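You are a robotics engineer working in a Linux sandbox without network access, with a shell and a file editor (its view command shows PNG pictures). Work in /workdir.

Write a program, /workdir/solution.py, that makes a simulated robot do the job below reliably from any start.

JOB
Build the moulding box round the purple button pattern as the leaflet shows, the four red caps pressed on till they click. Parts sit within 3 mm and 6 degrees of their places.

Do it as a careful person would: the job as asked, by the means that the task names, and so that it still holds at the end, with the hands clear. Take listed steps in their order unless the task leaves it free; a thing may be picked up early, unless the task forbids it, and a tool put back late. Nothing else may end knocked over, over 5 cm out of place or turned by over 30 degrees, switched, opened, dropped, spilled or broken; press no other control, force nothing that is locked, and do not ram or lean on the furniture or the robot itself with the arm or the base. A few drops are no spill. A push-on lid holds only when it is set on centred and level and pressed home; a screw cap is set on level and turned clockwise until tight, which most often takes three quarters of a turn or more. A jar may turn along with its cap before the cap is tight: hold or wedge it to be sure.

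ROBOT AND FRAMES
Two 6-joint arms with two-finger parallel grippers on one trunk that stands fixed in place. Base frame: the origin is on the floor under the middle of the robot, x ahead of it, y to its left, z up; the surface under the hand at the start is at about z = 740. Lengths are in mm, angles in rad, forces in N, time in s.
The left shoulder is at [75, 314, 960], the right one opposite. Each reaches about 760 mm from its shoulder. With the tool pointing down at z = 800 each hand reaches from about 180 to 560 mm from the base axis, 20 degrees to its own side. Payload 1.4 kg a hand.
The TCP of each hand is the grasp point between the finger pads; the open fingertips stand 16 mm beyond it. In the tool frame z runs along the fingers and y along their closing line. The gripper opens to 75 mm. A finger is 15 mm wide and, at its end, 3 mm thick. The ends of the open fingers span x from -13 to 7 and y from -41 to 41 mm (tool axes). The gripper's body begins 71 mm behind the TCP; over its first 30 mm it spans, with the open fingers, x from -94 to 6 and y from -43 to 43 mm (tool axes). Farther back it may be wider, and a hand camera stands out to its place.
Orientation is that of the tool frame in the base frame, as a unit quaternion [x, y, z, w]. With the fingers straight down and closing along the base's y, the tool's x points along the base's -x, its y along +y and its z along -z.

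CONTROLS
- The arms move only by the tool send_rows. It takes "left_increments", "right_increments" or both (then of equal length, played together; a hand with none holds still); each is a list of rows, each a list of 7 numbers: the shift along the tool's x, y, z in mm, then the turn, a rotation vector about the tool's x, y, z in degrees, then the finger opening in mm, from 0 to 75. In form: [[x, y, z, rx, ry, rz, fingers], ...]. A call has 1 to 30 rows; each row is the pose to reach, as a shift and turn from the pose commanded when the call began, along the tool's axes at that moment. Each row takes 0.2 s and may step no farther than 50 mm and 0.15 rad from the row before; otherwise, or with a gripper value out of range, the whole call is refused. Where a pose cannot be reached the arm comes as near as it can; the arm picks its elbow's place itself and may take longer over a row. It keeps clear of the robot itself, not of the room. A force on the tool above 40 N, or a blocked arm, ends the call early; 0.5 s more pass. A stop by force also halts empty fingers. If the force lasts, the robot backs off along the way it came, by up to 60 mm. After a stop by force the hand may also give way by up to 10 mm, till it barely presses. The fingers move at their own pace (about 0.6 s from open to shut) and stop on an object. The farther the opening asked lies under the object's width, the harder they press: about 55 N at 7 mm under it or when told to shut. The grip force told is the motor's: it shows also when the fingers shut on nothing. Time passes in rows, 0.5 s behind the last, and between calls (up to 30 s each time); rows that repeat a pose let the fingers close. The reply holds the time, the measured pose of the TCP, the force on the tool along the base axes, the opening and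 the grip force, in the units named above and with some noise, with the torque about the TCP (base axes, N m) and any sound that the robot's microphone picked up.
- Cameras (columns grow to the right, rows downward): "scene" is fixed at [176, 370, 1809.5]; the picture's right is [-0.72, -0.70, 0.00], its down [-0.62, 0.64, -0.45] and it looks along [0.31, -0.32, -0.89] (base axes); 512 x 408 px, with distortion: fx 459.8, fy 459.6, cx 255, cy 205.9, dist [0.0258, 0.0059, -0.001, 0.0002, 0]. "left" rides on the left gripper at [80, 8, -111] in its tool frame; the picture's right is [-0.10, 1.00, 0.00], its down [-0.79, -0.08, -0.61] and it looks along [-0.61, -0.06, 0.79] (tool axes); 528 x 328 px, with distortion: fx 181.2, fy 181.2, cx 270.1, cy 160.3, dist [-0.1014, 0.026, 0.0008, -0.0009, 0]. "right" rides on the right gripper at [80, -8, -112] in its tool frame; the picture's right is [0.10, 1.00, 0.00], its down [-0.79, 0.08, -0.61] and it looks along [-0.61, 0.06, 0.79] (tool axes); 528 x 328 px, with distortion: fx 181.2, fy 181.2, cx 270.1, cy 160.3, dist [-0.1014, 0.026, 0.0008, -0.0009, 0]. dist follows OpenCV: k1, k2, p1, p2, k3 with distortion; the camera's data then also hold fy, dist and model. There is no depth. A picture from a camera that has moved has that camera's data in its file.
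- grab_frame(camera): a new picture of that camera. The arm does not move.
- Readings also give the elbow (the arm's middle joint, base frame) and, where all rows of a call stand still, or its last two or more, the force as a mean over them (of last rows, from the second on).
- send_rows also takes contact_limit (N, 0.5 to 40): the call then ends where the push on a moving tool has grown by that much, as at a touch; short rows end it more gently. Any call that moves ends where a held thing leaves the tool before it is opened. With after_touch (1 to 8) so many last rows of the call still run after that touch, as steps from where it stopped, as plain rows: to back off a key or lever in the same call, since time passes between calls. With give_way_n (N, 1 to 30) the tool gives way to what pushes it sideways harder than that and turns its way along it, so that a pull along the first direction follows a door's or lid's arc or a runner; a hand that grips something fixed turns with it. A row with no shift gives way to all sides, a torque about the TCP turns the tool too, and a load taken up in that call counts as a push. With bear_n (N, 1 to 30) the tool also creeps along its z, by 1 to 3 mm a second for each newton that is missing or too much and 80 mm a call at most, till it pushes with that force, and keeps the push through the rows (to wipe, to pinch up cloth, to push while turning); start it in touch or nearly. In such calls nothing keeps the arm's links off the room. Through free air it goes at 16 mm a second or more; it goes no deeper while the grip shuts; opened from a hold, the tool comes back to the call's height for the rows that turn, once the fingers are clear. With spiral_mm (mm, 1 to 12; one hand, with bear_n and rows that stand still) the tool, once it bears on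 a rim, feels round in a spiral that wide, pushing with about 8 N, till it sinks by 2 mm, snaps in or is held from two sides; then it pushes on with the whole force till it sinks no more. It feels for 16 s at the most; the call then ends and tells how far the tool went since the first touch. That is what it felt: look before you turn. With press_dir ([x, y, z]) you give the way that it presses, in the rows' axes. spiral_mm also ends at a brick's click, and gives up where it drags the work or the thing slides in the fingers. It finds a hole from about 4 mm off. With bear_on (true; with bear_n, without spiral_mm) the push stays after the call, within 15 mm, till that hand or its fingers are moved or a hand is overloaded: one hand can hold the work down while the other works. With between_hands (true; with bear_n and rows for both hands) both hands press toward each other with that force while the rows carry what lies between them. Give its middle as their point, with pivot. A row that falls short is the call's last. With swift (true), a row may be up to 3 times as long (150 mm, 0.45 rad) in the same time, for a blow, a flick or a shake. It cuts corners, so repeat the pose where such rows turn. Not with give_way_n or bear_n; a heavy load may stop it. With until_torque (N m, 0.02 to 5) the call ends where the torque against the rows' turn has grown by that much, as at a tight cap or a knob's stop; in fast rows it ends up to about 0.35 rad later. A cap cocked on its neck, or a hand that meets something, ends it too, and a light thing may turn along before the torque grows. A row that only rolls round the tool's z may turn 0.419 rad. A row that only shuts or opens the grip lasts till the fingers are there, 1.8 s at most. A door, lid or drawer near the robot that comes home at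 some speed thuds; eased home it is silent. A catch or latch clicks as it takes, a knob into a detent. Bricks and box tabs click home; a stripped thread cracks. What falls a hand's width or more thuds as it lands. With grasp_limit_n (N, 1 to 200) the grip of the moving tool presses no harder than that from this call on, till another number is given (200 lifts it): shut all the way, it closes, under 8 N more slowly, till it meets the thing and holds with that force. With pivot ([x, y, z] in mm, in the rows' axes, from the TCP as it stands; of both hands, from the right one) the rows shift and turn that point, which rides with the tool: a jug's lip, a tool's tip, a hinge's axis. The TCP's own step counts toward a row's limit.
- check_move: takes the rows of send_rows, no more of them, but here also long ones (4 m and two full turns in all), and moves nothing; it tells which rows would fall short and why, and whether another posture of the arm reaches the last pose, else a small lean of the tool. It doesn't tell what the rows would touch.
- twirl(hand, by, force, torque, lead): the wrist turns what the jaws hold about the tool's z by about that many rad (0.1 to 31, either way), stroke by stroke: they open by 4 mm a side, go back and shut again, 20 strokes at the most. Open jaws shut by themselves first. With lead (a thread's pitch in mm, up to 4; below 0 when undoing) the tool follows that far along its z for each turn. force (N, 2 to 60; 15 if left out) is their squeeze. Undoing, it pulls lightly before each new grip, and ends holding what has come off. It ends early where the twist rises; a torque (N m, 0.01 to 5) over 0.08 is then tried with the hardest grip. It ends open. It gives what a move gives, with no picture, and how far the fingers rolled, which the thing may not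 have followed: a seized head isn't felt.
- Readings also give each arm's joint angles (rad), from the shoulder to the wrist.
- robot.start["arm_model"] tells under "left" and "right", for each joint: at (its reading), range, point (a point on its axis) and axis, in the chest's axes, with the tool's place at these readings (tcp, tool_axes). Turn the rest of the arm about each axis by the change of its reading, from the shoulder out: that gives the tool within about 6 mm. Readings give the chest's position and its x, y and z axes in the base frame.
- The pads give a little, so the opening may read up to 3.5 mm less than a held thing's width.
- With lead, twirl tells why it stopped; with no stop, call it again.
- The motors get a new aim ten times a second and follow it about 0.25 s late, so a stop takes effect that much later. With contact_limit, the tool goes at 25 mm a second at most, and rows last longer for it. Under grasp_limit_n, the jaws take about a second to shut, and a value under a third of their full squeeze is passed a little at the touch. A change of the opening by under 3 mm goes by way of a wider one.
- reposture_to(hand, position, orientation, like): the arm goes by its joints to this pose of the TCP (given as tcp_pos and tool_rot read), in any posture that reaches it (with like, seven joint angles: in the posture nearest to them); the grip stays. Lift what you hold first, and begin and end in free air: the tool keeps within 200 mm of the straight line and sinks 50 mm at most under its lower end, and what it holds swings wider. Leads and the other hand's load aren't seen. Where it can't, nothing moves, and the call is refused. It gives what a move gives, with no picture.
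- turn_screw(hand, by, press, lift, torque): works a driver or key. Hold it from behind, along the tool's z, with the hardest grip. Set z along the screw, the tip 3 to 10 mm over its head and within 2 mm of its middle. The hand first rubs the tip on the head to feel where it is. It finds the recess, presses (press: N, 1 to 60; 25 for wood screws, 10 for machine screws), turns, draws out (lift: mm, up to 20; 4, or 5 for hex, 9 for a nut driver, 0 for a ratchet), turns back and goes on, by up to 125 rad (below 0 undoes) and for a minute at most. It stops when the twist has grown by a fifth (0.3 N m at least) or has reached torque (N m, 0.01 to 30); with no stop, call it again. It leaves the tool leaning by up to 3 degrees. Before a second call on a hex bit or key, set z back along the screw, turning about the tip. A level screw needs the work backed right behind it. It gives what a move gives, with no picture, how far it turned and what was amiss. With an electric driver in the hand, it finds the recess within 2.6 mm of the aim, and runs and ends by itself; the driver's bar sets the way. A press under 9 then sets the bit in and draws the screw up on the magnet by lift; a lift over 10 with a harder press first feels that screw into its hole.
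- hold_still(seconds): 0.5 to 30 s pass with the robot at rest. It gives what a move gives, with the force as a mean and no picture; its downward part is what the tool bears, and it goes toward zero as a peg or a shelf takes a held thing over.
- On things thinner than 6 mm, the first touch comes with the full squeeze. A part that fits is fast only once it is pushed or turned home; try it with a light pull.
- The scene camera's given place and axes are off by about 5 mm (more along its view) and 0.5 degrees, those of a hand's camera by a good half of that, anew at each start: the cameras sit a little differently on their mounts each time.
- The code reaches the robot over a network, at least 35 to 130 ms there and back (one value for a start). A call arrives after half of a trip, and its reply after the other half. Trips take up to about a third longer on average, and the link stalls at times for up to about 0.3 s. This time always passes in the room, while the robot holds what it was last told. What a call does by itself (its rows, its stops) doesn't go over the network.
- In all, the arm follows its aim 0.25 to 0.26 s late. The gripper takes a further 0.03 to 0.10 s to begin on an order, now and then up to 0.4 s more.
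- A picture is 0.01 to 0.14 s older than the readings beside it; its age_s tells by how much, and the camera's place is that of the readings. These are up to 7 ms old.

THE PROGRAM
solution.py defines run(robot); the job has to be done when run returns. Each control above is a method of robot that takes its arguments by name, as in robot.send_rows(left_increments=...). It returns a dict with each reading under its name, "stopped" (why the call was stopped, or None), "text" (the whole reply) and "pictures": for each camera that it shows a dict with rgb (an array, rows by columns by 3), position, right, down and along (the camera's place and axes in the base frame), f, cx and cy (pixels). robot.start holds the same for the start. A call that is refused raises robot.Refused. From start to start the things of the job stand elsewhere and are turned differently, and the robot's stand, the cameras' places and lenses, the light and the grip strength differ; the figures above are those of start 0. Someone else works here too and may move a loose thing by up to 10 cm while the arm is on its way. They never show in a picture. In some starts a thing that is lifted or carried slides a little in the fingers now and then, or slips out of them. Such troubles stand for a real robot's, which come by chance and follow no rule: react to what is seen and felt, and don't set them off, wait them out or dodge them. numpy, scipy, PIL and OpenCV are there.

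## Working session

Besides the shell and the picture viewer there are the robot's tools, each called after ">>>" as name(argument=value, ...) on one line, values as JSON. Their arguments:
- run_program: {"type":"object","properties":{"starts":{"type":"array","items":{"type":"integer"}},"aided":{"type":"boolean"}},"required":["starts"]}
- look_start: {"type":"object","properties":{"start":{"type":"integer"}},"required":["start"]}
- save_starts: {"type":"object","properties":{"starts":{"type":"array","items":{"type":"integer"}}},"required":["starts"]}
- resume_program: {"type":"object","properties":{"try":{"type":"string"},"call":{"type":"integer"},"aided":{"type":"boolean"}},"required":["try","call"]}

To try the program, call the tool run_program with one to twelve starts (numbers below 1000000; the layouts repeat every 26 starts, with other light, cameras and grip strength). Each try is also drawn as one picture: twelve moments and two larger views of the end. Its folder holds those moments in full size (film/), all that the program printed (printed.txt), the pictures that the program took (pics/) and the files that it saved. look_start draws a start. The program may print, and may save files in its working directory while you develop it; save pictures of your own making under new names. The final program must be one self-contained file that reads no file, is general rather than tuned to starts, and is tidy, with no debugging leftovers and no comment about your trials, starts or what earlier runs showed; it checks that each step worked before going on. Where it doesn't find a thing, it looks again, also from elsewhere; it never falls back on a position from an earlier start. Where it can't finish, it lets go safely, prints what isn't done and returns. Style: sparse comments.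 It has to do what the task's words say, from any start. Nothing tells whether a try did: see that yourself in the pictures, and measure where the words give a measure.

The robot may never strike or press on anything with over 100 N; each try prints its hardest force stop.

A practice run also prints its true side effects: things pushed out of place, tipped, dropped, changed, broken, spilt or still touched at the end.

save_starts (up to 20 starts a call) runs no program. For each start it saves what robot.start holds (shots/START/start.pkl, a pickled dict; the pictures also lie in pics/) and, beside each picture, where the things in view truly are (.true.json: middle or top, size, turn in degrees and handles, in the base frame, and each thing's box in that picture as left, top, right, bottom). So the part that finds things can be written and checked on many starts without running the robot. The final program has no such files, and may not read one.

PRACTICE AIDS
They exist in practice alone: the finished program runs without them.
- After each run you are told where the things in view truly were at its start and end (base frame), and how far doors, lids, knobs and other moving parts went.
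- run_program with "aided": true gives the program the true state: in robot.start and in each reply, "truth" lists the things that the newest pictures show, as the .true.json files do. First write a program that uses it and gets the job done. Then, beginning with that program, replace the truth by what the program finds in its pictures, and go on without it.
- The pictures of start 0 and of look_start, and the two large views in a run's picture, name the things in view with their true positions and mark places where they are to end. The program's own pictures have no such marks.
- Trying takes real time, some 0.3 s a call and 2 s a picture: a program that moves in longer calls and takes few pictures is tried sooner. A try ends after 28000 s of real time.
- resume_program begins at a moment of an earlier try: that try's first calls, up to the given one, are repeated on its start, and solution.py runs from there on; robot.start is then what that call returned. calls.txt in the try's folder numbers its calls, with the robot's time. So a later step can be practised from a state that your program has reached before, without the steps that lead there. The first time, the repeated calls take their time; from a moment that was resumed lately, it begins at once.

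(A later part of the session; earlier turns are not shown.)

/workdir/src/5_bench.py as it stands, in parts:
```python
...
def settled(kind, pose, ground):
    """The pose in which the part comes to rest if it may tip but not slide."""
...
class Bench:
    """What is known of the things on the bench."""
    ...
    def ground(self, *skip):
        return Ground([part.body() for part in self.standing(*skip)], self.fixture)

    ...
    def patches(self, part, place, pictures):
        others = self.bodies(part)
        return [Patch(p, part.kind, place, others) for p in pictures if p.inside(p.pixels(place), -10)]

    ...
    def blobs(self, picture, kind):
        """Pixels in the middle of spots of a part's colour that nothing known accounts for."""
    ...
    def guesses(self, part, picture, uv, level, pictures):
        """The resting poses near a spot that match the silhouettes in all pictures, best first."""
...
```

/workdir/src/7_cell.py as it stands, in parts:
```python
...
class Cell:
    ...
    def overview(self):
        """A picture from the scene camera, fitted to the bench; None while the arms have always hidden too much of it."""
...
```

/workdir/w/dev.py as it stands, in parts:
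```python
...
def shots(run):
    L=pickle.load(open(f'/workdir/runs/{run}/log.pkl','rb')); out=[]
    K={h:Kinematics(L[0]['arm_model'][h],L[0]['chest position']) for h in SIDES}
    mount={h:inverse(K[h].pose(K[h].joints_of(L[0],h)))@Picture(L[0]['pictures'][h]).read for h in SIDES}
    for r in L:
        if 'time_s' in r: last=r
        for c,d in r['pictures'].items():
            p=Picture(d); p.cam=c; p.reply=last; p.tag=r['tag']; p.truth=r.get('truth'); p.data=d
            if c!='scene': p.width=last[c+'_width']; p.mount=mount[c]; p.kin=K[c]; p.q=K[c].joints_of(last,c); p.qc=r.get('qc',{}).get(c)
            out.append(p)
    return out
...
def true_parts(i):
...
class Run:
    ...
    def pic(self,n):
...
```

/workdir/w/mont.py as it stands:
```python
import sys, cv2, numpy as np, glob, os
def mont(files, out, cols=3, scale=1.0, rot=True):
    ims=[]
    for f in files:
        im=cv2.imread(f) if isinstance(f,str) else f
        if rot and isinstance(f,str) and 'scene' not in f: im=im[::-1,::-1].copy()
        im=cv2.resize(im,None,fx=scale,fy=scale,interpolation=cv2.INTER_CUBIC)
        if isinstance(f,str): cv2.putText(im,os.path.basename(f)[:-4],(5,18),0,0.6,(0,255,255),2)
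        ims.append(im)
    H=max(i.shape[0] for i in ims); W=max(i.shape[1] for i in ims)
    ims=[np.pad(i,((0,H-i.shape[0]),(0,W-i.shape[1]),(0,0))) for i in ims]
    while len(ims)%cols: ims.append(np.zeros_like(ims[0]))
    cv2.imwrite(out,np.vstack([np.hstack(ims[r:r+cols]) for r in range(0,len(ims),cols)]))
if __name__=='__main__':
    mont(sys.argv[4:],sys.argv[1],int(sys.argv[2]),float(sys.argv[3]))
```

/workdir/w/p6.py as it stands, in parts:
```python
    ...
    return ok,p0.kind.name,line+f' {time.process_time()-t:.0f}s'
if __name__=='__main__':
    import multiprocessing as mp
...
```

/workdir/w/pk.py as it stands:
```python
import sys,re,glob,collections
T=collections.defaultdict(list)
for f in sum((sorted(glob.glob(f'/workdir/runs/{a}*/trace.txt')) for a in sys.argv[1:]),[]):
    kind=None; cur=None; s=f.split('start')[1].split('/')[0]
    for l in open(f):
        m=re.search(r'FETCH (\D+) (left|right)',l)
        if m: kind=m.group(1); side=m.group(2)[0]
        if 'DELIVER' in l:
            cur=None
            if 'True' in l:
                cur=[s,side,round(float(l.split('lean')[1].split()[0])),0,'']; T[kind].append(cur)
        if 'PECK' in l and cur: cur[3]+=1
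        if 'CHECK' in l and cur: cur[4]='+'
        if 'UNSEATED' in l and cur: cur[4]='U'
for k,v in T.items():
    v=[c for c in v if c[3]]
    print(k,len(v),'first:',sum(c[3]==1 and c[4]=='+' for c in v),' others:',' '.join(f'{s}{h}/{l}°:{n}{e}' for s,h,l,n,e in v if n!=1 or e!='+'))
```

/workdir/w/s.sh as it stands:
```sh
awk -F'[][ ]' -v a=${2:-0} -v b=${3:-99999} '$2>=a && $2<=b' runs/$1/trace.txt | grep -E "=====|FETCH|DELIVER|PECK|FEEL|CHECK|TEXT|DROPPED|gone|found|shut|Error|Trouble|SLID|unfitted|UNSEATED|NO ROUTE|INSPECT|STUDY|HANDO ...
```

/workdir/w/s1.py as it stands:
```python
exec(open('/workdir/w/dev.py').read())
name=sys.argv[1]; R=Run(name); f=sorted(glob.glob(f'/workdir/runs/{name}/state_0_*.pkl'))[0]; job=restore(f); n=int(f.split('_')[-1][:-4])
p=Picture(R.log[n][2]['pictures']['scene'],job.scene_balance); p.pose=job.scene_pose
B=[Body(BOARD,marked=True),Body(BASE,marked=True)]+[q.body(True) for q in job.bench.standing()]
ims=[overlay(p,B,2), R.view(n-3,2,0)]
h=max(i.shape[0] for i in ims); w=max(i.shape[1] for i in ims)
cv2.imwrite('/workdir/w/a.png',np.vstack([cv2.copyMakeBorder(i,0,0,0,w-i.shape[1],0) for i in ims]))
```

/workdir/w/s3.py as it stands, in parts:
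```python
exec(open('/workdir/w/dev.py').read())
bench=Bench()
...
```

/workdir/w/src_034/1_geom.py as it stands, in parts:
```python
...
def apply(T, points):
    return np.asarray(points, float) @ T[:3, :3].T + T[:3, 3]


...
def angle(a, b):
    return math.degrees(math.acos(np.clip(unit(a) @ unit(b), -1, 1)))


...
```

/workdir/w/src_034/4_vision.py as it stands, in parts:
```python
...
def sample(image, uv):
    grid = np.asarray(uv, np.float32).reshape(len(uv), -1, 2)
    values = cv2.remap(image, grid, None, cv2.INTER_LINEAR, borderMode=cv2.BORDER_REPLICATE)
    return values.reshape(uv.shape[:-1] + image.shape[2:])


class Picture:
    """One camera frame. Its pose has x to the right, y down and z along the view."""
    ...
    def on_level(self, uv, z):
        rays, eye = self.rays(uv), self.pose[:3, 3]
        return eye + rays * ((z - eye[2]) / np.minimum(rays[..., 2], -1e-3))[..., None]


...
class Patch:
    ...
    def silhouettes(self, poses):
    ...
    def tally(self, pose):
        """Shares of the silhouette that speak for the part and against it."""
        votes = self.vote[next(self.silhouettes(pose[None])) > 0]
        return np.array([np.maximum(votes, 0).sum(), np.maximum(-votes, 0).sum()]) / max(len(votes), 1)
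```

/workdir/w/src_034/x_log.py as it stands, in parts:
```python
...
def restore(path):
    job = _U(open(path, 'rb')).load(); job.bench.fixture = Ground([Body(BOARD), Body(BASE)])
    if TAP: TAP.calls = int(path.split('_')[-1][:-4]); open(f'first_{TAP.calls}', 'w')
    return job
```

>>> run_program(starts=[161,163,165,168,169,170,171,172,173,148], aided=true)

```text
start 161: the program ran to its end; ended at 737 s after 518 calls; force stops 0; side effects: none; picture: runs/035_start161/film.png
truly, at the start (base frame, mm): purple button pattern middle [412.0, 2.0, 758.0], turned -170.0 degrees; green locating cone middle [454.0, 306.0, 759.0], turned 57.0 degrees; notched mould wall middle [595.0, 225.0, 773.0], turned -90.0 degrees; short mould wall middle [475.0, 225.0, 773.0], turned -90.0 degrees; green locating cone middle [456.0, 102.0, 759.0], turned -162.0 degrees; notched mould wall middle [655.0, 225.0, 773.0], turned -90.0 degrees; short mould wall middle [535.0, 225.0, 773.0], turned -90.0 degrees; grey sprue bridge middle [629.0, -287.0, 759.0], turned 143.0 degrees; yellow sprue pin middle [662.0, -184.0, 784.0], turned 65.0 degrees; red post cap middle [557.0, -160.0, 756.0], turned -167.0 degrees; red post cap middle [498.0, -193.0, 756.0], turned 171.0 degrees; red post cap middle [403.0, -95.0, 756.0], turned 48.0 degrees; red post cap middle [388.0, -153.0, 756.0], turned -118.0 degrees
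truly, at the end (base frame, mm): purple button pattern middle [565.0, -20.0, 773.0], turned -90.0 degrees; notched mould wall middle [617.0, -20.0, 793.0], turned -90.0 degrees; short mould wall middle [565.0, -87.0, 793.0], turned 0.0 degrees; green locating cone middle [565.0, -73.0, 779.0], turned -56.0 degrees; notched mould wall middle [513.0, -20.0, 793.0], turned -90.0 degrees; short mould wall middle [565.0, 48.0, 793.0], turned 0.0 degrees; grey sprue bridge middle [565.0, -20.0, 816.0], turned 90.0 degrees; yellow sprue pin middle [565.0, -20.0, 815.0], turned 62.0 degrees; red post cap middle [617.0, -88.0, 824.0], turned 108.0 degrees; red post cap middle [513.0, -87.0, 824.0], turned 150.0 degrees; red post cap middle [513.0, 49.0, 824.0], turned 136.0 degrees; red post cap middle [617.0, 48.0, 824.0], turned -119.0 degrees
The moulding box is built.
cpu 52 calls 518

start 163: the program ran to its end; ended at 975 s after 720 calls; force stops 0; side effects: none; picture: runs/035_start163/film.png
truly, at the start (base frame, mm): purple button pattern middle [343.0, 101.0, 758.0], turned 135.0 degrees; green locating cone middle [385.0, -136.0, 759.0], turned 179.0 degrees; notched mould wall middle [545.0, 275.0, 773.0], turned -90.0 degrees; short mould wall middle [425.0, 275.0, 773.0], turned -90.0 degrees; green locating cone middle [305.0, 174.0, 751.0], turned 130.0 degrees; notched mould wall middle [605.0, 275.0, 773.0], turned -90.0 degrees; short mould wall middle [485.0, 275.0, 773.0], turned -90.0 degrees; grey sprue bridge middle [597.0, -339.0, 756.0], turned -122.0 degrees; yellow sprue pin middle [659.0, -253.0, 784.0], turned -160.0 degrees; red post cap middle [385.0, -214.0, 756.0], turned 165.0 degrees; red post cap middle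 [526.0, -122.0, 756.0], turned -142.0 degrees; red post cap middle [463.0, -349.0, 752.0], turned -161.0 degrees; red post cap middle [303.0, -104.0, 752.0], turned -44.0 degrees; slotted mould base middle [515.0, 30.0, 786.0], turned -90.0 degrees; mould work board middle [580.0, 30.0, 757.0], turned -90.0 degrees
truly, at the end (base frame, mm): purple button pattern middle [515.0, 30.0, 773.0], turned -90.0 degrees; notched mould wall middle [567.0, 30.0, 793.0], turned -90.0 degrees; short mould wall middle [516.0, 99.0, 793.0], turned 0.0 degrees; notched mould wall middle [463.0, 30.0, 793.0], turned -90.0 degrees; short mould wall middle [515.0, -37.0, 793.0], turned 0.0 degrees; grey sprue bridge middle [515.0, 30.0, 816.0], turned -90.0 degrees; yellow sprue pin middle [515.0, 31.0, 816.0], turned -133.0 degrees; red post cap middle [463.0, -37.0, 824.0], turned 30.0 degrees; red post cap middle [463.0, 99.0, 824.0], turned -180.0 degrees; red post cap middle [567.0, -37.0, 824.0], turned -63.0 degrees; red post cap middle [567.0, 99.0, 824.0], turned 121.0 degrees
The moulding box is built.
cpu 69 calls 720

start 165: the program ran to its end; ended at 743 s after 569 calls; force stops 0; side effects: none; picture: runs/035_start165/film.png
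truly, at the start (base frame, mm): purple button pattern middle [411.0, -294.0, 758.0], turned 154.0 degrees; green locating cone middle [580.0, 125.0, 759.0], turned 144.0 degrees; notched mould wall middle [595.0, 225.0, 773.0], turned -90.0 degrees; short mould wall middle [475.0, 225.0, 773.0], turned -90.0 degrees; green locating cone middle [462.0, -356.0, 759.0], turned 2.0 degrees; notched mould wall middle [655.0, 225.0, 773.0], turned -90.0 degrees; short mould wall middle [535.0, 225.0, 773.0], turned -90.0 degrees; grey sprue bridge middle [658.0, -356.0, 756.0], turned -175.0 degrees; yellow sprue pin middle [651.0, -191.0, 784.0], turned -64.0 degrees; red post cap middle [570.0, -252.0, 756.0], turned -55.0 degrees; red post cap middle [509.0, -382.0, 756.0], turned 144.0 degrees; red post cap middle [561.0, -201.0, 756.0], turned 161.0 degrees; red post cap middle [575.0, -353.0, 756.0], turned 169.0 degrees
truly, at the end (base frame, mm): purple button pattern middle [565.0, -19.0, 773.0], turned -90.0 degrees; notched mould wall middle [617.0, -19.0, 793.0], turned -90.0 degrees; short mould wall middle [566.0, -87.0, 793.0], turned 0.0 degrees; notched mould wall middle [514.0, -19.0, 793.0], turned -90.0 degrees; short mould wall middle [566.0, 49.0, 793.0], turned 0.0 degrees; grey sprue bridge middle [564.0, -19.0, 815.0], turned -90.0 degrees; yellow sprue pin middle [564.0, -18.0, 815.0], turned -62.0 degrees; red post cap middle [513.0, 49.0, 824.0], turned -6.0 degrees; red post cap middle [514.0, -87.0, 824.0], turned 43.0 degrees; red post cap middle [618.0, -87.0, 824.0], turned 150.0 degrees; red post cap middle [617.0, 49.0, 824.0], turned -165.0 degrees
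The moulding box is built.
cpu 55 calls 569

start 168: the program ran to its end; ended at 852 s after 613 calls; force stops 0; side effects: none; picture: runs/035_start168/film.png
truly, at the start (base frame, mm): purple button pattern middle [407.0, 87.0, 758.0], turned 61.0 degrees; green locating cone middle [453.0, -59.0, 759.0], turned -56.0 degrees; notched mould wall middle [595.0, 325.0, 773.0], turned -90.0 degrees; short mould wall middle [475.0, 325.0, 773.0], turned -90.0 degrees; green locating cone middle [480.0, -187.0, 759.0], turned -169.0 degrees; notched mould wall middle [655.0, 325.0, 773.0], turned -90.0 degrees; short mould wall middle [535.0, 325.0, 773.0], turned -90.0 degrees; grey sprue bridge middle [696.0, -244.0, 757.0], turned 7.0 degrees; yellow sprue pin middle [374.0, -144.0, 757.0], turned -75.0 degrees; red post cap middle [376.0, -59.0, 756.0], turned -70.0 degrees; red post cap middle [582.0, -324.0, 747.0], turned -51.0 degrees; red post cap middle [663.0, -74.0, 756.0], turned -104.0 degrees; red post cap middle [556.0, -226.0, 756.0], turned 72.0 degrees; slotted mould base middle [565.0, 80.0, 786.0], turned -90.0 degrees
truly, at the end (base frame, mm): purple button pattern middle [565.0, 81.0, 773.0], turned -90.0 degrees; green locating cone middle [565.0, 134.0, 779.0], turned -159.0 degrees; notched mould wall middle [617.0, 80.0, 793.0], turned -90.0 degrees; short mould wall middle [565.0, 12.0, 793.0], turned 0.0 degrees; green locating cone middle [565.0, 27.0, 779.0], turned 138.0 degrees; notched mould wall middle [513.0, 80.0, 793.0], turned -90.0 degrees; short mould wall middle [565.0, 149.0, 793.0], turned -180.0 degrees; grey sprue bridge middle [566.0, 81.0, 815.0], turned -90.0 degrees; yellow sprue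 pin middle [567.0, 81.0, 816.0], turned -4.0 degrees; red post cap middle [617.0, 149.0, 824.0], turned 33.0 degrees; red post cap middle [513.0, 149.0, 824.0], turned -74.0 degrees; red post cap middle [513.0, 13.0, 824.0], turned -106.0 degrees; red post cap middle [617.0, 13.0, 824.0], turned 11.0 degrees
The moulding box is built.
cpu 57 calls 613

start 169: the program ran to its end; ended at 837 s after 624 calls; force stops 0; side effects: none; picture: runs/035_start169/film.png
truly, at the start (base frame, mm): purple button pattern middle [365.0, 57.0, 758.0], turned -73.0 degrees; green locating cone middle [298.0, -78.0, 750.0], turned -178.0 degrees; notched mould wall middle [545.0, 175.0, 773.0], turned -90.0 degrees; short mould wall middle [425.0, 175.0, 773.0], turned -90.0 degrees; green locating cone middle [447.0, -213.0, 759.0], turned -102.0 degrees; notched mould wall middle [605.0, 175.0, 773.0], turned -90.0 degrees; short mould wall middle [485.0, 175.0, 773.0], turned -90.0 degrees; grey sprue bridge middle [621.0, -392.0, 759.0], turned 150.0 degrees; yellow sprue pin middle [537.0, -231.0, 784.0], turned -46.0 degrees; red post cap middle [319.0, -174.0, 756.0], turned -62.0 degrees; red post cap middle [477.0, -343.0, 756.0], turned -55.0 degrees; red post cap middle [481.0, -287.0, 756.0], turned 59.0 degrees; red post cap middle [364.0, -435.0, 756.0], turned 82.0 degrees; slotted mould base middle [515.0, -70.0, 786.0], turned -90.0 degrees; mould work board middle [580.0, -70.0, 757.0], turned -90.0 degrees
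truly, at the end (base frame, mm): purple button pattern middle [515.0, -70.0, 773.0], turned -90.0 degrees; green locating cone middle [515.0, -123.0, 779.0], turned -60.0 degrees; notched mould wall middle [567.0, -69.0, 793.0], turned -90.0 degrees; short mould wall middle [516.0, -138.0, 793.0], turned -180.0 degrees; notched mould wall middle [463.0, -69.0, 793.0], turned -90.0 degrees; short mould wall middle [516.0, -2.0, 793.0], turned 0.0 degrees; grey sprue bridge middle [515.0, -70.0, 815.0], turned 90.0 degrees; yellow sprue pin middle [515.0, -70.0, 816.0], turned -166.0 degrees; red post cap middle [463.0, -1.0, 824.0], turned -56.0 degrees; red post cap middle [567.0, -1.0, 824.0], turned -111.0 degrees; red post cap middle [463.0, -137.0, 824.0], turned -95.0 degrees; red post cap middle [567.0, -137.0, 824.0], turned 33.0 degrees
The moulding box is built.
cpu 54 calls 624

start 170: the program ran to its end; ended at 730 s after 526 calls; force stops 0; side effects: none; picture: runs/035_start170/film.png
truly, at the start (base frame, mm): purple button pattern middle [345.0, 46.0, 758.0], turned -148.0 degrees; green locating cone middle [406.0, 246.0, 759.0], turned -97.0 degrees; notched mould wall middle [545.0, 175.0, 773.0], turned -90.0 degrees; short mould wall middle [425.0, 175.0, 773.0], turned -90.0 degrees; green locating cone middle [400.0, -208.0, 759.0], turned -65.0 degrees; notched mould wall middle [605.0, 175.0, 773.0], turned -90.0 degrees; short mould wall middle [485.0, 175.0, 773.0], turned -90.0 degrees; grey sprue bridge middle [605.0, -387.0, 757.0], turned 178.0 degrees; yellow sprue pin middle [329.0, -390.0, 784.0], turned -58.0 degrees; red post cap middle [310.0, -152.0, 754.0], turned 153.0 degrees; red post cap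 middle [322.0, -308.0, 756.0], turned -13.0 degrees; red post cap middle [399.0, -247.0, 756.0], turned 95.0 degrees; red post cap middle [399.0, -446.0, 753.0], turned -138.0 degrees; slotted mould base middle [515.0, -70.0, 786.0], turned -90.0 degrees; mould work board middle [580.0, -70.0, 757.0], turned -90.0 degrees; mould leaflet middle [744.0, -70.0, 882.0], turned -90.0 degrees
truly, at the end (base frame, mm): purple button pattern middle [515.0, -70.0, 773.0], turned -90.0 degrees; green locating cone middle [515.0, -16.0, 779.0], turned 157.0 degrees; notched mould wall middle [567.0, -69.0, 793.0], turned -90.0 degrees; short mould wall middle [515.0, -138.0, 793.0], turned 180.0 degrees; notched mould wall middle [463.0, -69.0, 793.0], turned -90.0 degrees; short mould wall middle [516.0, -1.0, 793.0], turned 0.0 degrees; grey sprue bridge middle [514.0, -69.0, 815.0], turned -90.0 degrees; yellow sprue pin middle [515.0, -69.0, 815.0], turned 88.0 degrees; red post cap middle [567.0, -1.0, 824.0], turned -72.0 degrees; red post cap middle [463.0, -1.0, 824.0], turned -163.0 degrees; red post cap middle [463.0, -137.0, 824.0], turned 92.0 degrees; red post cap middle [567.0, -137.0, 824.0], turned -28.0 degrees
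The moulding box is built.
cpu 48 calls 526

start 171: the program ran to its end; ended at 813 s after 562 calls; force stops 0; side effects: none; picture: runs/035_start171/film.png
truly, at the start (base frame, mm): purple button pattern middle [286.0, 188.0, 758.0], turned -63.0 degrees; green locating cone middle [313.0, 39.0, 759.0], turned 147.0 degrees; notched mould wall middle [495.0, 275.0, 773.0], turned -90.0 degrees; short mould wall middle [375.0, 275.0, 773.0], turned -90.0 degrees; green locating cone middle [407.0, 165.0, 759.0], turned -157.0 degrees; notched mould wall middle [555.0, 275.0, 773.0], turned -90.0 degrees; short mould wall middle [435.0, 275.0, 773.0], turned -90.0 degrees; grey sprue bridge middle [295.0, -83.0, 759.0], turned 155.0 degrees; yellow sprue pin middle [520.0, -291.0, 784.0], turned -96.0 degrees; red post cap middle [413.0, -116.0, 756.0], turned -172.0 degrees; red post cap middle [468.0, -286.0, 756.0], turned 177.0 degrees; red post cap middle [441.0, -234.0, 756.0], turned 18.0 degrees; red post cap middle [481.0, -346.0, 753.0], turned -22.0 degrees; slotted mould base middle [465.0, 30.0, 786.0], turned -90.0 degrees; mould work board middle [530.0, 30.0, 757.0], turned -90.0 degrees; mould leaflet middle [694.0, 30.0, 882.0], turned -90.0 degrees
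truly, at the end (base frame, mm): purple button pattern middle [465.0, 30.0, 773.0], turned -90.0 degrees; green locating cone middle [465.0, -24.0, 779.0], turned -32.0 degrees; notched mould wall middle [517.0, 30.0, 793.0], turned 90.0 degrees; short mould wall middle [465.0, -38.0, 793.0], turned 180.0 degrees; green locating cone middle [465.0, 84.0, 779.0], turned -168.0 degrees; notched mould wall middle [413.0, 30.0, 793.0], turned 90.0 degrees; short mould wall middle [465.0, 98.0, 793.0], turned 180.0 degrees; grey sprue bridge middle [464.0, 29.0, 815.0], turned -90.0 degrees; yellow sprue pin middle [464.0, 30.0, 816.0], turned -121.0 degrees; red post cap middle [517.0, 98.0, 824.0], turned -112.0 degrees; red post cap middle [413.0, 98.0, 824.0], turned -144.0 degrees; red post cap middle [413.0, -38.0, 824.0], turned 54.0 degrees; red post cap middle [517.0, -38.0, 824.0], turned 55.0 degrees
The moulding box is built.
cpu 51 calls 562

start 172: the program ran to its end; ended at 767 s after 585 calls; force stops 0; side effects: none; picture: runs/035_start172/film.png
truly, at the start (base frame, mm): purple button pattern middle [385.0, 44.0, 758.0], turned -80.0 degrees; green locating cone middle [402.0, 338.0, 759.0], turned -7.0 degrees; notched mould wall middle [595.0, 325.0, 773.0], turned -90.0 degrees; short mould wall middle [475.0, 325.0, 773.0], turned -90.0 degrees; green locating cone middle [368.0, 285.0, 759.0], turned -82.0 degrees; notched mould wall middle [655.0, 325.0, 773.0], turned -90.0 degrees; short mould wall middle [535.0, 325.0, 773.0], turned -90.0 degrees; grey sprue bridge middle [647.0, -180.0, 759.0], turned 75.0 degrees; yellow sprue pin middle [436.0, -279.0, 784.0], turned -159.0 degrees; red post cap middle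 [439.0, -211.0, 756.0], turned 9.0 degrees; red post cap middle [609.0, -324.0, 747.0], turned 107.0 degrees; red post cap middle [545.0, -131.0, 756.0], turned -11.0 degrees; red post cap middle [444.0, 134.0, 756.0], turned 22.0 degrees; slotted mould base middle [565.0, 80.0, 786.0], turned -90.0 degrees; mould work board middle [630.0, 80.0, 757.0], turned -90.0 degrees
truly, at the end (base frame, mm): purple button pattern middle [565.0, 80.0, 773.0], turned -89.0 degrees; green locating cone middle [565.0, 133.0, 779.0], turned 26.0 degrees; notched mould wall middle [617.0, 80.0, 793.0], turned -90.0 degrees; short mould wall middle [565.0, 12.0, 793.0], turned -180.0 degrees; green locating cone middle [565.0, 26.0, 779.0], turned -48.0 degrees; notched mould wall middle [513.0, 79.0, 793.0], turned -90.0 degrees; short mould wall middle [565.0, 148.0, 793.0], turned -180.0 degrees; grey sprue bridge middle [564.0, 80.0, 815.0], turned 90.0 degrees; yellow sprue pin middle [565.0, 80.0, 816.0], turned -33.0 degrees; red post cap middle [513.0, 148.0, 824.0], turned 63.0 degrees; red post cap middle [513.0, 12.0, 824.0], turned 164.0 degrees; red post cap middle [617.0, 12.0, 824.0], turned -68.0 degrees; red post cap middle [617.0, 148.0, 824.0], turned 1.0 degrees
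The moulding box is built.
cpu 56 calls 585

start 173: the program ran to its end; ended at 677 s after 504 calls; force stops 0; side effects: none; picture: runs/035_start173/film.png
truly, at the start (base frame, mm): purple button pattern middle [412.0, 265.0, 758.0], turned -83.0 degrees; green locating cone middle [621.0, 205.0, 759.0], turned 150.0 degrees; notched mould wall middle [595.0, 325.0, 773.0], turned -90.0 degrees; short mould wall middle [475.0, 325.0, 773.0], turned -90.0 degrees; green locating cone middle [423.0, 97.0, 759.0], turned -60.0 degrees; notched mould wall middle [655.0, 325.0, 773.0], turned -90.0 degrees; short mould wall middle [535.0, 325.0, 773.0], turned -90.0 degrees; grey sprue bridge middle [522.0, -174.0, 759.0], turned 91.0 degrees; yellow sprue pin middle [373.0, -41.0, 784.0], turned -113.0 degrees; red post cap middle [407.0, -160.0, 756.0], turned -105.0 degrees; red post cap middle [574.0, -286.0, 756.0], turned -58.0 degrees; red post cap middle [607.0, -57.0, 756.0], turned -177.0 degrees; red post cap middle [645.0, -163.0, 756.0], turned -114.0 degrees; slotted mould base middle [565.0, 80.0, 786.0], turned -90.0 degrees; mould work board middle [630.0, 80.0, 757.0], turned -90.0 degrees
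truly, at the end (base frame, mm): purple button pattern middle [565.0, 80.0, 773.0], turned -90.0 degrees; green locating cone middle [565.0, 26.0, 779.0], turned 148.0 degrees; notched mould wall middle [617.0, 81.0, 793.0], turned -90.0 degrees; short mould wall middle [565.0, 12.0, 793.0], turned -180.0 degrees; green locating cone middle [564.0, 134.0, 779.0], turned -175.0 degrees; notched mould wall middle [513.0, 80.0, 793.0], turned -90.0 degrees; short mould wall middle [565.0, 148.0, 793.0], turned -180.0 degrees; grey sprue bridge middle [564.0, 80.0, 816.0], turned 90.0 degrees; yellow sprue pin middle [564.0, 80.0, 816.0], turned 16.0 degrees; red post cap middle [617.0, 148.0, 824.0], turned -58.0 degrees; red post cap middle [617.0, 12.0, 824.0], turned -10.0 degrees; red post cap middle [513.0, 148.0, 824.0], turned -148.0 degrees; red post cap middle [513.0, 12.0, 824.0], turned -125.0 degrees
The moulding box is built.
cpu 48 calls 504

start 148: the program ran to its end; ended at 1021 s after 754 calls; force stops 0; side effects: none; picture: runs/035_start148/film.png
truly, at the start (base frame, mm): purple button pattern middle [452.0, 155.0, 758.0], turned 18.0 degrees; green locating cone middle [512.0, 245.0, 759.0], turned -9.0 degrees; notched mould wall middle [645.0, 175.0, 773.0], turned -90.0 degrees; short mould wall middle [525.0, 175.0, 773.0], turned -90.0 degrees; green locating cone middle [504.0, -63.0, 759.0], turned -115.0 degrees; notched mould wall middle [705.0, 175.0, 773.0], turned -90.0 degrees; short mould wall middle [585.0, 175.0, 773.0], turned -90.0 degrees; grey sprue bridge middle [703.0, -460.0, 755.0], turned 21.0 degrees; yellow sprue pin middle [492.0, -310.0, 784.0], turned 57.0 degrees; red post cap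 middle [551.0, -378.0, 756.0], turned 6.0 degrees; red post cap middle [537.0, -212.0, 756.0], turned -167.0 degrees; red post cap middle [702.0, -318.0, 756.0], turned -40.0 degrees; red post cap middle [409.0, -245.0, 753.0], turned 8.0 degrees; slotted mould base middle [615.0, -70.0, 786.0], turned -90.0 degrees; mould work board middle [680.0, -70.0, 757.0], turned -90.0 degrees
truly, at the end (base frame, mm): purple button pattern middle [615.0, -70.0, 773.0], turned -90.0 degrees; notched mould wall middle [666.0, -70.0, 793.0], turned -90.0 degrees; short mould wall middle [614.0, -138.0, 793.0], turned -180.0 degrees; notched mould wall middle [562.0, -70.0, 793.0], turned -90.0 degrees; short mould wall middle [615.0, -1.0, 793.0], turned 0.0 degrees; grey sprue bridge middle [615.0, -70.0, 815.0], turned 90.0 degrees; yellow sprue pin middle [615.0, -70.0, 816.0], turned 21.0 degrees; red post cap middle [667.0, -2.0, 824.0], turned -43.0 degrees; red post cap middle [667.0, -138.0, 824.0], turned 114.0 degrees; red post cap middle [563.0, -1.0, 824.0], turned -21.0 degrees; red post cap middle [563.0, -137.0, 824.0], turned -118.0 degrees
The moulding box is built.
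cpu 79 calls 754
```

```bash
cd /workdir; cp -r src w/src_035; for d in runs/035_*; do echo "== $d"; grep -E "DROPPED|UNSEATED|SLID|NO ROUTE|gone|HANDOVER|SHOVE|unfitted|TEXT|scene" $d/trace.txt | grep -v "snap" | cut -c1-150 | head -14; done; python3 w/pk.py 035; cat > w/s4.py <<'EOF'
import pickle,glob,sys,numpy as np
np.set_printoptions(precision=1,suppress=True,linewidth=200)
for d in sorted(sum((glob.glob(f'/workdir/runs/{r}_*') for r in sys.argv[1:]),[])):
    log,_=pickle.load(open(d+'/log.pkl','rb')); T={}
    for n,kw,r in log:
        for t in r.get('truth') or []: T[t['name']]=t
    b=np.array(T['slotted mould base']['centre'])
    print(d[-8:],*[(k[-6:],np.array(T[k]['centre'])-b,T[k]['tilt'],T[k]['yaw']) for k in ('grey sprue bridge','yellow sprue pin')])
print(T['yellow sprue pin'])
EOF
python3 w/s4.py 034 035
```

```text
== runs/035_start148
[35 55s] scene 0.91 627
[51 109s] gone bridge [-51.37 586.01   6.51]
[95 172s]   unfitted 0.35 609
[406 566s] gone bridge [ -6.31 581.65   6.51]
[523 720s] gone bridge [-56.71 587.43   6.51]
== runs/035_start161
[35 55s] scene 0.87 844
== runs/035_start163
[35 56s] scene 0.87 758
[40 74s] gone pattern [-171.72   71.5     8.05]
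== runs/035_start165
[35 53s] scene 0.81 460
[126 183s] gone pin [ 123.16 -212.46   11.87]
[350 453s] TEXT stopped in row 5 (right hand): the arm was blocked; the commanded pose is now the measured one
== runs/035_start168
[35 55s] scene 0.84 560
[482 661s] TEXT stopped in row 5 (right hand): the arm was blocked; the commanded pose is now the measured one
== runs/035_start169
[35 53s] scene 0.90 756
== runs/035_start170
[35 55s] scene 0.84 553
== runs/035_start171
[37 60s] scene 0.69 498
[37 60s] scene 0.79 402
== runs/035_start172
[37 54s] scene 0.83 276
[56 90s] TEXT stopped in row 11 (left hand): the held thing left the tool; the commanded pose is now the measured one
[57 91s] DROPPED pattern [-172.21  -33.42  111.2 ]
== runs/035_start173
[35 56s] scene 0.91 960
[350 470s] TEXT stopped in row 5 (right hand): the arm was blocked; the commanded pose is now the measured one
pattern 10 first: 9  others: 148r/14°:2+
cone 21 first: 18  others: 148r/48°:2+ 163l/49°:6 172l/35°:3+
notched wall 20 first: 18  others: 163l/29°:2+ 171l/1°:2+
short wall 20 first: 19  others: 169r/36°:6+
cap 40 first: 38  others: 168r/48°:3+ 168r/48°:3+
bridge 10 first: 9  others: 163r/35°:5+
pin 10 first: 9  others: 169r/18°:2+
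start156 ('bridge', array([-1., -1., 29.]), 0, -90.0) ('ue pin', array([-1., -1., 30.]), 0, 15.0)
start157 ('bridge', array([ 0., -1., 30.]), 0, -90.0) ('ue pin', array([ 0., -1., 30.]), 0, -128.0)
start158 ('bridge', array([ 1.,  0., 30.]), 0, -90.0) ('ue pin', array([ 1.,  1., 30.]), 1, 135.0)
start159 ('bridge', array([ 0.,  0., 30.]), 0, -90.0) ('ue pin', array([ 0.,  0., 29.]), 0, 117.0)
start160 ('bridge', array([ 0.,  0., 29.]), 0, 90.0) ('ue pin', array([ 0.,  0., 30.]), 1, -129.0)
start162 ('bridge', array([ 0.,  1., 30.]), 0, 90.0) ('ue pin', array([ 1.,  1., 30.]), 0, -107.0)
start164 ('bridge', array([-1., -1., 29.]), 0, 90.0) ('ue pin', array([ 0., -2., 30.]), 1, 62.0)
start166 ('bridge', array([-1.,  0., 29.]), 0, -90.0) ('ue pin', array([-2.,  0., 29.]), 0, 50.0)
start167 ('bridge', array([-1.,  0., 29.]), 0, 90.0) ('ue pin', array([-1.,  0., 29.]), 0, 39.0)
start174 ('bridge', array([ 0.,  0., 30.]), 0, 90.0) ('ue pin', array([ 1.,  0., 30.]), 0, 40.0)
start148 ('bridge', array([ 0., -1., 29.]), 0, 90.0) ('ue pin', array([ 0., -1., 30.]), 1, 21.0)
start161 ('bridge', array([ 0.,  0., 30.]), 0, 90.0) ('ue pin', array([ 0.,  0., 29.]), 0, 62.0)
start163 ('bridge', array([ 0., -1., 30.]), 0, -90.0) ('ue pin', array([ 0.,  0., 30.]), 1, -133.0)
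start165 ('bridge', array([-2.,  0., 29.]), 0, -90.0) ('ue pin', array([-2.,  1., 29.]), 0, -62.0)
start168 ('bridge', array([ 1.,  0., 29.]), 0, -90.0) ('ue pin', array([ 2.,  0., 30.]), 0, -4.0)
start169 ('bridge', array([ 0., -1., 29.]), 0, 90.0) ('ue pin', array([ 0., -1., 30.]), 1, -166.0)
start170 ('bridge', array([-1.,  0., 29.]), 0, -90.0) ('ue pin', array([ 0.,  0., 29.]), 0, 88.0)
start171 ('bridge', array([-1., -1., 29.]), 0, -90.0) ('ue pin', array([-1.,  0., 30.]), 1, -121.0)
start172 ('bridge', array([-1.,  0., 29.]), 0, 90.0) ('ue pin', array([ 0.,  0., 30.]), 1, -33.0)
start173 ('bridge', array([-1.,  0., 30.]), 0, 90.0) ('ue pin', array([-1.,  0., 30.]), 1, 16.0)
{'name': 'yellow sprue pin', 'centre': [564.0, 80.0, 816.0], 'size': [26.0, 26.0, 71.0], 'yaw': 16.0, 'tilt': 1, 'foot_top_z': [780.0, 851.0]}
```

```bash
cd /workdir; export OMP_NUM_THREADS=1; grep -hE "CHECK (pin|bridge)" runs/03[45]_*/trace.txt | awk '{print $4,$8,$9,$10,$11}' | sort | tr '\n' ';'; echo; sh w/s.sh 035_start148 0 800 | grep -E "bridge"; sed -i 's/,job.scene_balance)/)/' w/s1.py; python3 w/s1.py 035_start148
```

```text
bridge [ 0.26 -0.45 0.33];bridge [ 0.28 -0.32 0.92];bridge [ 0.38 -0.44 0.39];bridge [ 0.42 -0.64 0.46];bridge [ 0.44 -0.56 0.19];bridge [ 0.64 -0.27 0.55];bridge [ 0.65 -0.4 0.2;bridge [ 0.72 -0.26 0.56];bridge [ 0.8 -0.36 0.14];bridge [ 0.91 -0.12 0.33];bridge [ 1.13 -0.31 0.65];bridge [ 1.49 -0.4 0.27];bridge [ 1.98 -0.03 0.61];bridge [ 2.18 -0.26 0.51];bridge [0.53 0.08 0.41] [-0.24;bridge [0.78 0.12 0.49] [;bridge [0.91 0.04 0.29] [-0.75;bridge [1.18 0.22 0.69] [;bridge [1.67 0.2 0.55] [;bridge [1.98 0.28 0.35] [;pin [ 0.28 -0.05 0.37];pin [ 0.31 -0.89 1.21];pin [ 0.42 -0.19 1.22];pin [ 0.52 -0.68 0.34];pin [ 0.52 -0.76 0.92];pin [ 0.53 -0.28 1.14];pin [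 0.58 -0.14 0.83];pin [ 0.65 -0.33 1.2;pin [ 0.66 -0.08 0.51];pin [ 0.66 -0.6 0.62];pin [ 0.73 -0.4 0.88];pin [ 0.87 -0.23 2.49];pin [ 0.9 -0.04 0.7;pin [ 0.91 -0.45 1.44];pin [ 1.28 -1.18 1.63];pin [ 1.39 -0.15 1.54];pin [ 1.6 -2.02 1.86];pin [ 1.7 -0.5 1.5];pin [ 1.9 -0.39 1.07];pin [ 1.97 -1.41 0.58];pin [0.06 0.1 1.37] [-0.05;
[44 88s] found bridge [-51.37 586.01   6.51] 90.00
[51 109s] gone bridge [-51.37 586.01   6.51]
[224 314s] found bridge [ -6.31 581.65   6.51] 90.00
[406 566s] gone bridge [ -6.31 581.65   6.51]
[480 656s] found bridge [-56.71 587.43   6.51] 90.00
[523 720s] gone bridge [-56.71 587.43   6.51]
[601 805s] found bridge [  84.36 -392.39    6.16] 174.64
[633 841s] ===== bridge
[633 841s] STUDY bridge [  87.63 -391.12    8.26]
[640 856s] FETCH bridge right 0.00 [  88.42 -391.17    8.15] lean 46.30 opening 48 rise 41.83
[659 882s] STUDY bridge [  89.97 -392.42    8.  ]
[665 895s] FETCH bridge right 0.40 [  90.02 -390.53    7.9 ] lean 43.53 opening 75 rise 30.44
[709 943s] CHECK bridge 0.98 1.00 317 [0.53 0.08 0.41] [-0.24 -0.47  0.08 -0.4  -0.01 -0.1 ] [2.1  1.98 1.98]
[752 1013s] INSPECT bridge 0.91 393 [0.55 0.53 0.12] 1.00 0.29
```

View /workdir/w/a.png

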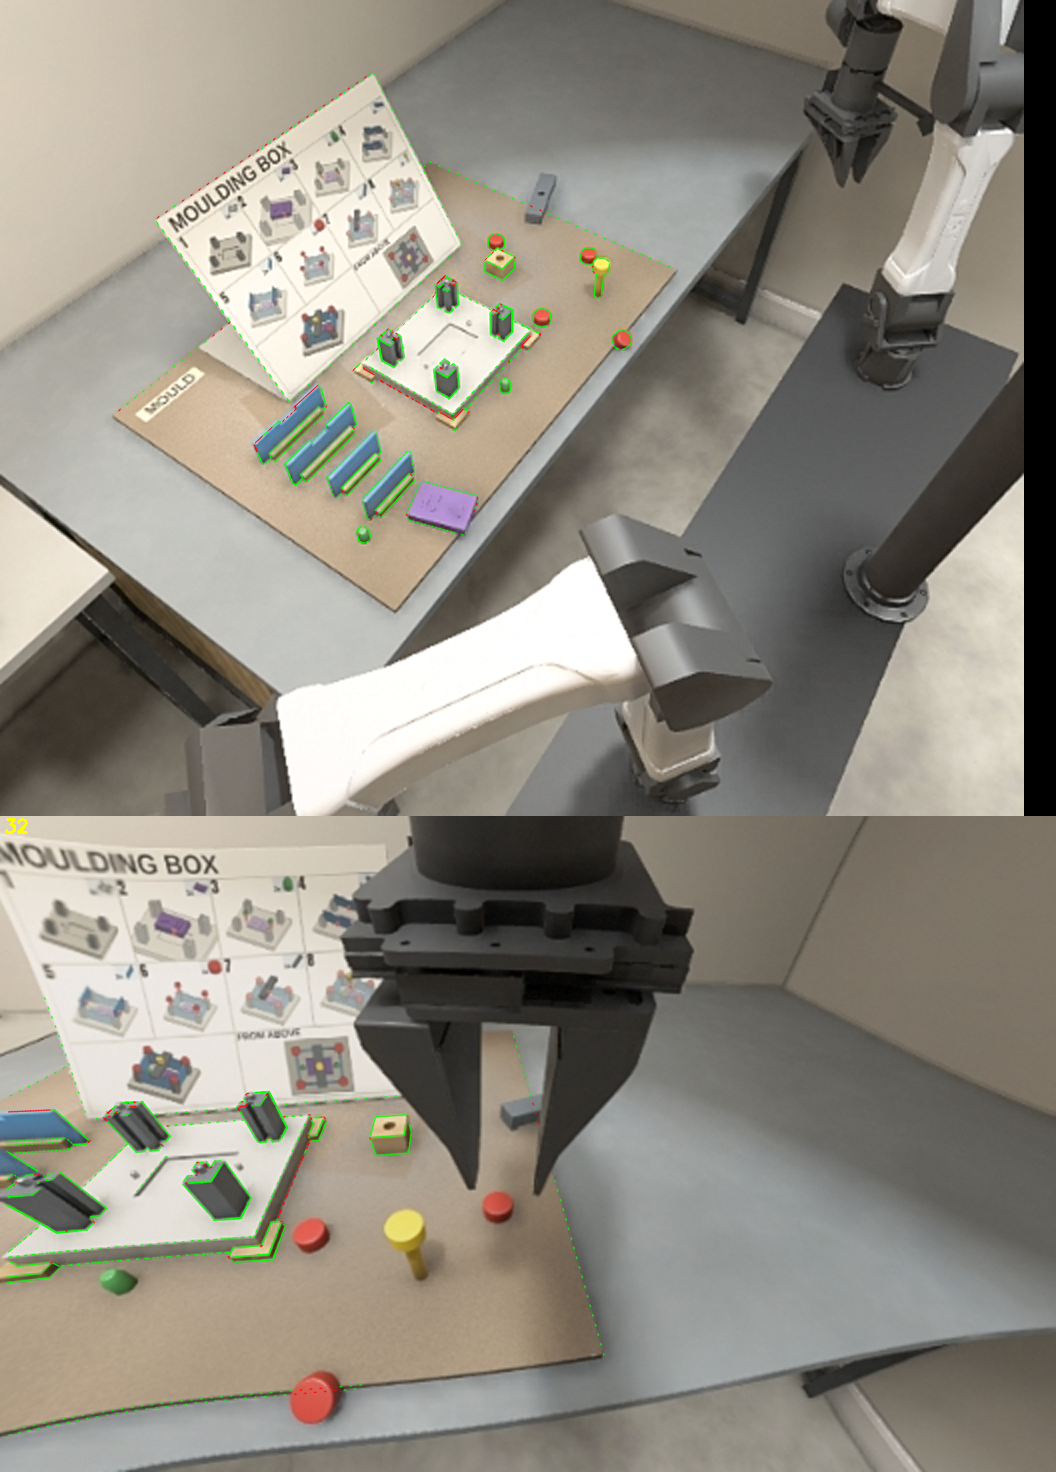

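```bash
cd /workdir; export OMP_NUM_THREADS=1; for d in runs/02[5-9]_* runs/03[0-9]_*; do [ -f $d/trace.txt ] && { n=$(awk '/=====/{exit} {print}' $d/trace.txt | grep -c " found "); [ $n -lt 9 ] && echo "$d $n: $(awk '/=====/{exit} {print}' $d/trace.txt | grep ' found ' | awk '{print $4}' | sort | tr '\n' ' ')"; }; done
cat > w/s5.py <<'EOF'
exec(open('/workdir/w/dev.py').read())
def survey_pictures(name):
    R=Run(name); f=sorted(glob.glob(f'/workdir/runs/{name}/state_0_*.pkl'))[0]; job=restore(f); n=int(f.split('_')[-1][:-4])
    pics=[R.pic(k) for k in sorted(R.kept) if k<n]
    for p in pics: p.fitted=True
    job.scene=lambda: Picture(R.log[n][2]['pictures']['scene']); job.scene_pose=None; job.bench=Bench()
    return job,pics+list(filter(None,[job.overview()]))
if __name__=='__main__':
    job,pics=survey_pictures(sys.argv[1]); b,ps=true_parts(int(sys.argv[1].split('start')[1]))
    t=[p for p in ps if p.kind.name=='bridge'][0]; part=[p for p in job.bench.parts if p.kind.name=='bridge'][0]
    pose=settled(t.kind,t.pose,job.bench.ground()); print(apply(pose,t.kind.middle),angle(pose[:3,2],Z))
    P=job.bench.patches(part,t.middle,pics)
    print(np.array([p.tally(pose) for p in P]).T)
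    for k,p in enumerate(pics):
        for uv,level in job.bench.blobs(p,t.kind):
            print(k,p.on_level(uv,level),[apply(g,t.kind.middle) for g in job.bench.guesses(part,p,uv,level,pics)])
    ims=[]
    for p in P:
        uv=p.corner+p.step*np.stack(np.meshgrid(*[np.arange(72)]*2),-1); s=next(p.silhouettes(pose[None]))
        a=np.uint8(np.clip(sample(p.picture.rgb,uv),0,255))[...,::-1]; v=np.uint8(np.stack([127+127*p.vote]*2+[s*120+60*p.vote+60],-1))
        ims.append(cv2.resize(np.vstack([a,v]),None,fx=3,fy=3,interpolation=0))
    cv2.imwrite('/workdir/w/a.png',np.hstack(ims))
EOF
python3 w/s5.py 035_start148
```

```text
runs/025_start96 0: 
runs/026_start96 0: 
runs/027_start96 0: 
runs/028_start96 8: cap cap cap cap cone cone pattern pin 
runs/029_start122 8: cap cap cap cap cone cone pattern pin 
runs/030_start11 8: bridge cap cap cap cap cone cone pattern 
runs/034_start158 7: bridge cap cap cap cone cone pattern 
runs/034_start174 8: cap cap cap cap cone cone pattern pin 
runs/035_start148 8: cap cap cap cap cone cone pattern pin 
runs/035_start165 8: bridge cap cap cap cap cone cone pattern 
[  88.   -391.      8.22] 4.039036275493658
[[0.21 0.11 0.03 0.1  0.26 0.32 0.29 0.25 0.25]
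 [0.22 0.26 0.09 0.27 0.18 0.13 0.14 0.06 0.11]]
3 [153.59 521.81   0.  ] []
5 [  84.81 -414.81    0.  ] []
6 [  85.85 -412.3     0.  ] []
7 [  87.57 -345.26    0.  ] []
```

View /workdir/w/a.png

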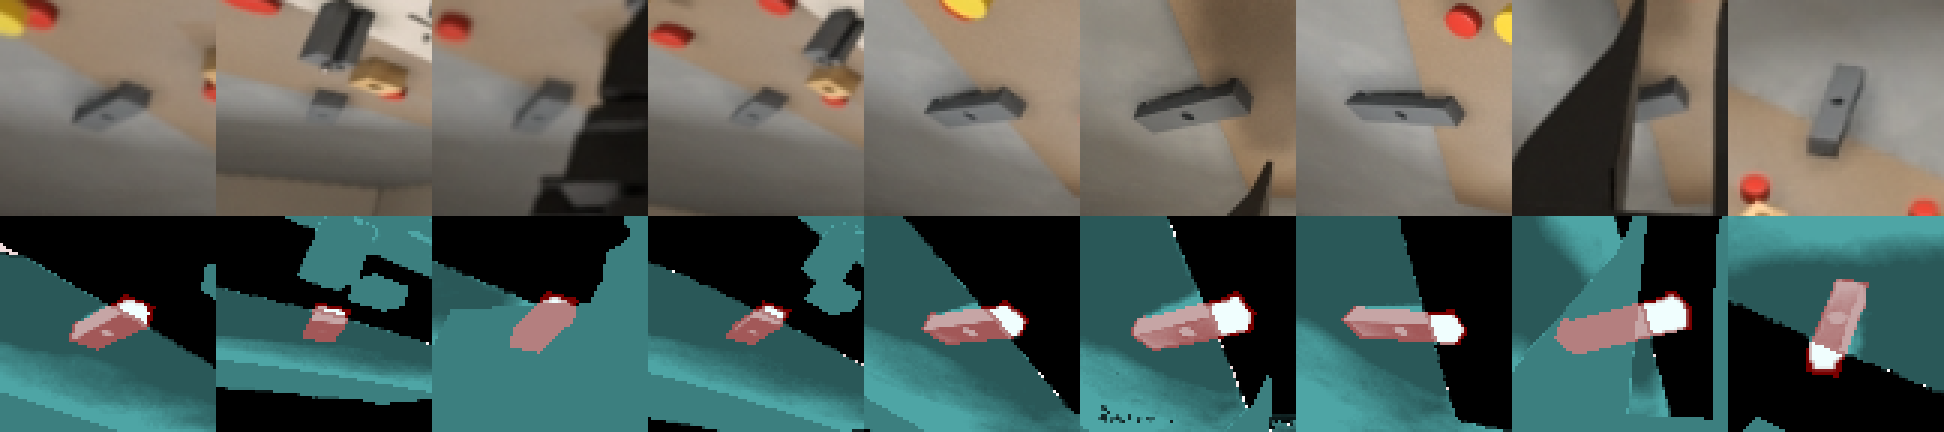

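```bash
cd /workdir; export OMP_NUM_THREADS=1; sh w/s.sh 035_start165 0 800 | grep -E " pin"; sh w/s.sh 030_start11 0 800 | grep -E " pin" | head -4; sed -i "s/=='bridge'/==sys.argv[2]/g" w/s5.py; python3 w/s5.py 030_start11 pin; cp w/a.png w/b.png; python3 w/s5.py 035_start165 pin; python3 w/s5.py 034_start158 pin >/tmp/o; cat /tmp/o; python3 w/s5.py 035_start165 pin > /dev/null; sed -n 1,25p src/2_shapes.py
```

```text
[36 53s] found pin [ 123.16 -212.46   11.87] 82.85
[126 183s] gone pin [ 123.16 -212.46   11.87]
[391 498s] found pin [  89.58 -174.91   52.01] 0.00
[493 635s] ===== pin
[493 635s] STUDY pin [  89.58 -174.91   52.01]
[500 642s] found pin [  89.41 -175.81   52.01] 0.00
[500 642s] STUDY pin [  89.41 -175.81   52.01]
[507 651s] found pin [  88.09 -173.34   52.01] 0.00
[507 651s] STUDY pin [  88.09 -173.34   52.01]
[513 658s] FETCH pin right 0.00 [  85.46 -171.37   51.94] lean 36.15 opening 44 rise 28.05
[553 702s] CHECK pin 0.89 0.95 81 [ 1.97 -1.41  0.58] [-0.74  1.82 -1.41  0.27 -0.51  0.45] [1.96 1.85 1.79]
[567 735s] INSPECT pin 0.84 159 [ 2.49 -0.53  0.26] 0.49 0.30
[36 59s] found pin [-120.96 -362.77   52.01] 0.00
[-121.   -364.     52.01] 0.0
[[0.   0.34 0.7  0.73 0.75]
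 [0.   0.57 0.19 0.18 0.17]]
2 [ -76.42 -548.17    0.  ] []
7 [ -83.05 -379.36    0.  ] []
8 [ -84.19 -332.61    0.  ] []
[  86.   -171.     52.01] 0.0
[[0.36 0.69 0.   0.72 0.16 0.16 0.1  0.08 0.71]
 [0.12 0.15 0.   0.16 0.33 0.22 0.42 0.26 0.12]]
1 [ 145.96 -280.3     0.  ] []
3 [ 164.43 -279.88    0.  ] []
8 [ 130.26 -219.06    0.  ] []
[-123.   -350.     52.01] 0.0
[[0.49 0.53 0.54 0.76 0.75]
 [0.18 0.31 0.1  0.17 0.17]]
2 [ -89.12 -463.25    0.  ] [array([-122.41, -349.38,   52.01])]
6 [ -87.22 -382.67    0.  ] [array([-122.84, -348.1 ,   52.01])]
7 [ -76.07 -355.23    0.  ] [array([-123.09, -349.85,   52.01])]
8 [ -85.45 -275.57    0.  ] [array([-122.3 , -348.71,   52.01])]


# ---------------------------------------------------------------- shapes

COLOURS = {
    "table": (158, 155, 149), "board": (170, 143, 115), "wood": (205, 165, 108), "plate": (235, 224, 206),
    "paper": (240, 229, 210), "post": (102, 101, 99), "steel": (145, 139, 130), "finger": (48, 46, 44),
    "red": (230, 72, 58), "green": (82, 160, 75), "yellow": (240, 200, 55), "blue": (95, 142, 188),
    "purple": (168, 124, 196), "grey": (120, 121, 121), "hole": (25, 25, 25),
}
STUFF = list(COLOURS)
PALETTE = np.array(list(COLOURS.values()), float)


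def made_of(stuff, *names):
    return np.isin(stuff, [STUFF.index(name) for name in names])


class Solid:
    """The convex hull of some points. Only marked solids are matched against pictures."""

    def __init__(self, points, stuff, marked=True):
        hull = ConvexHull(points)
        points = np.asarray(points, float)
        same = np.abs(hull.equations[:, None] - hull.equations).max(-1) < 1e-5
```

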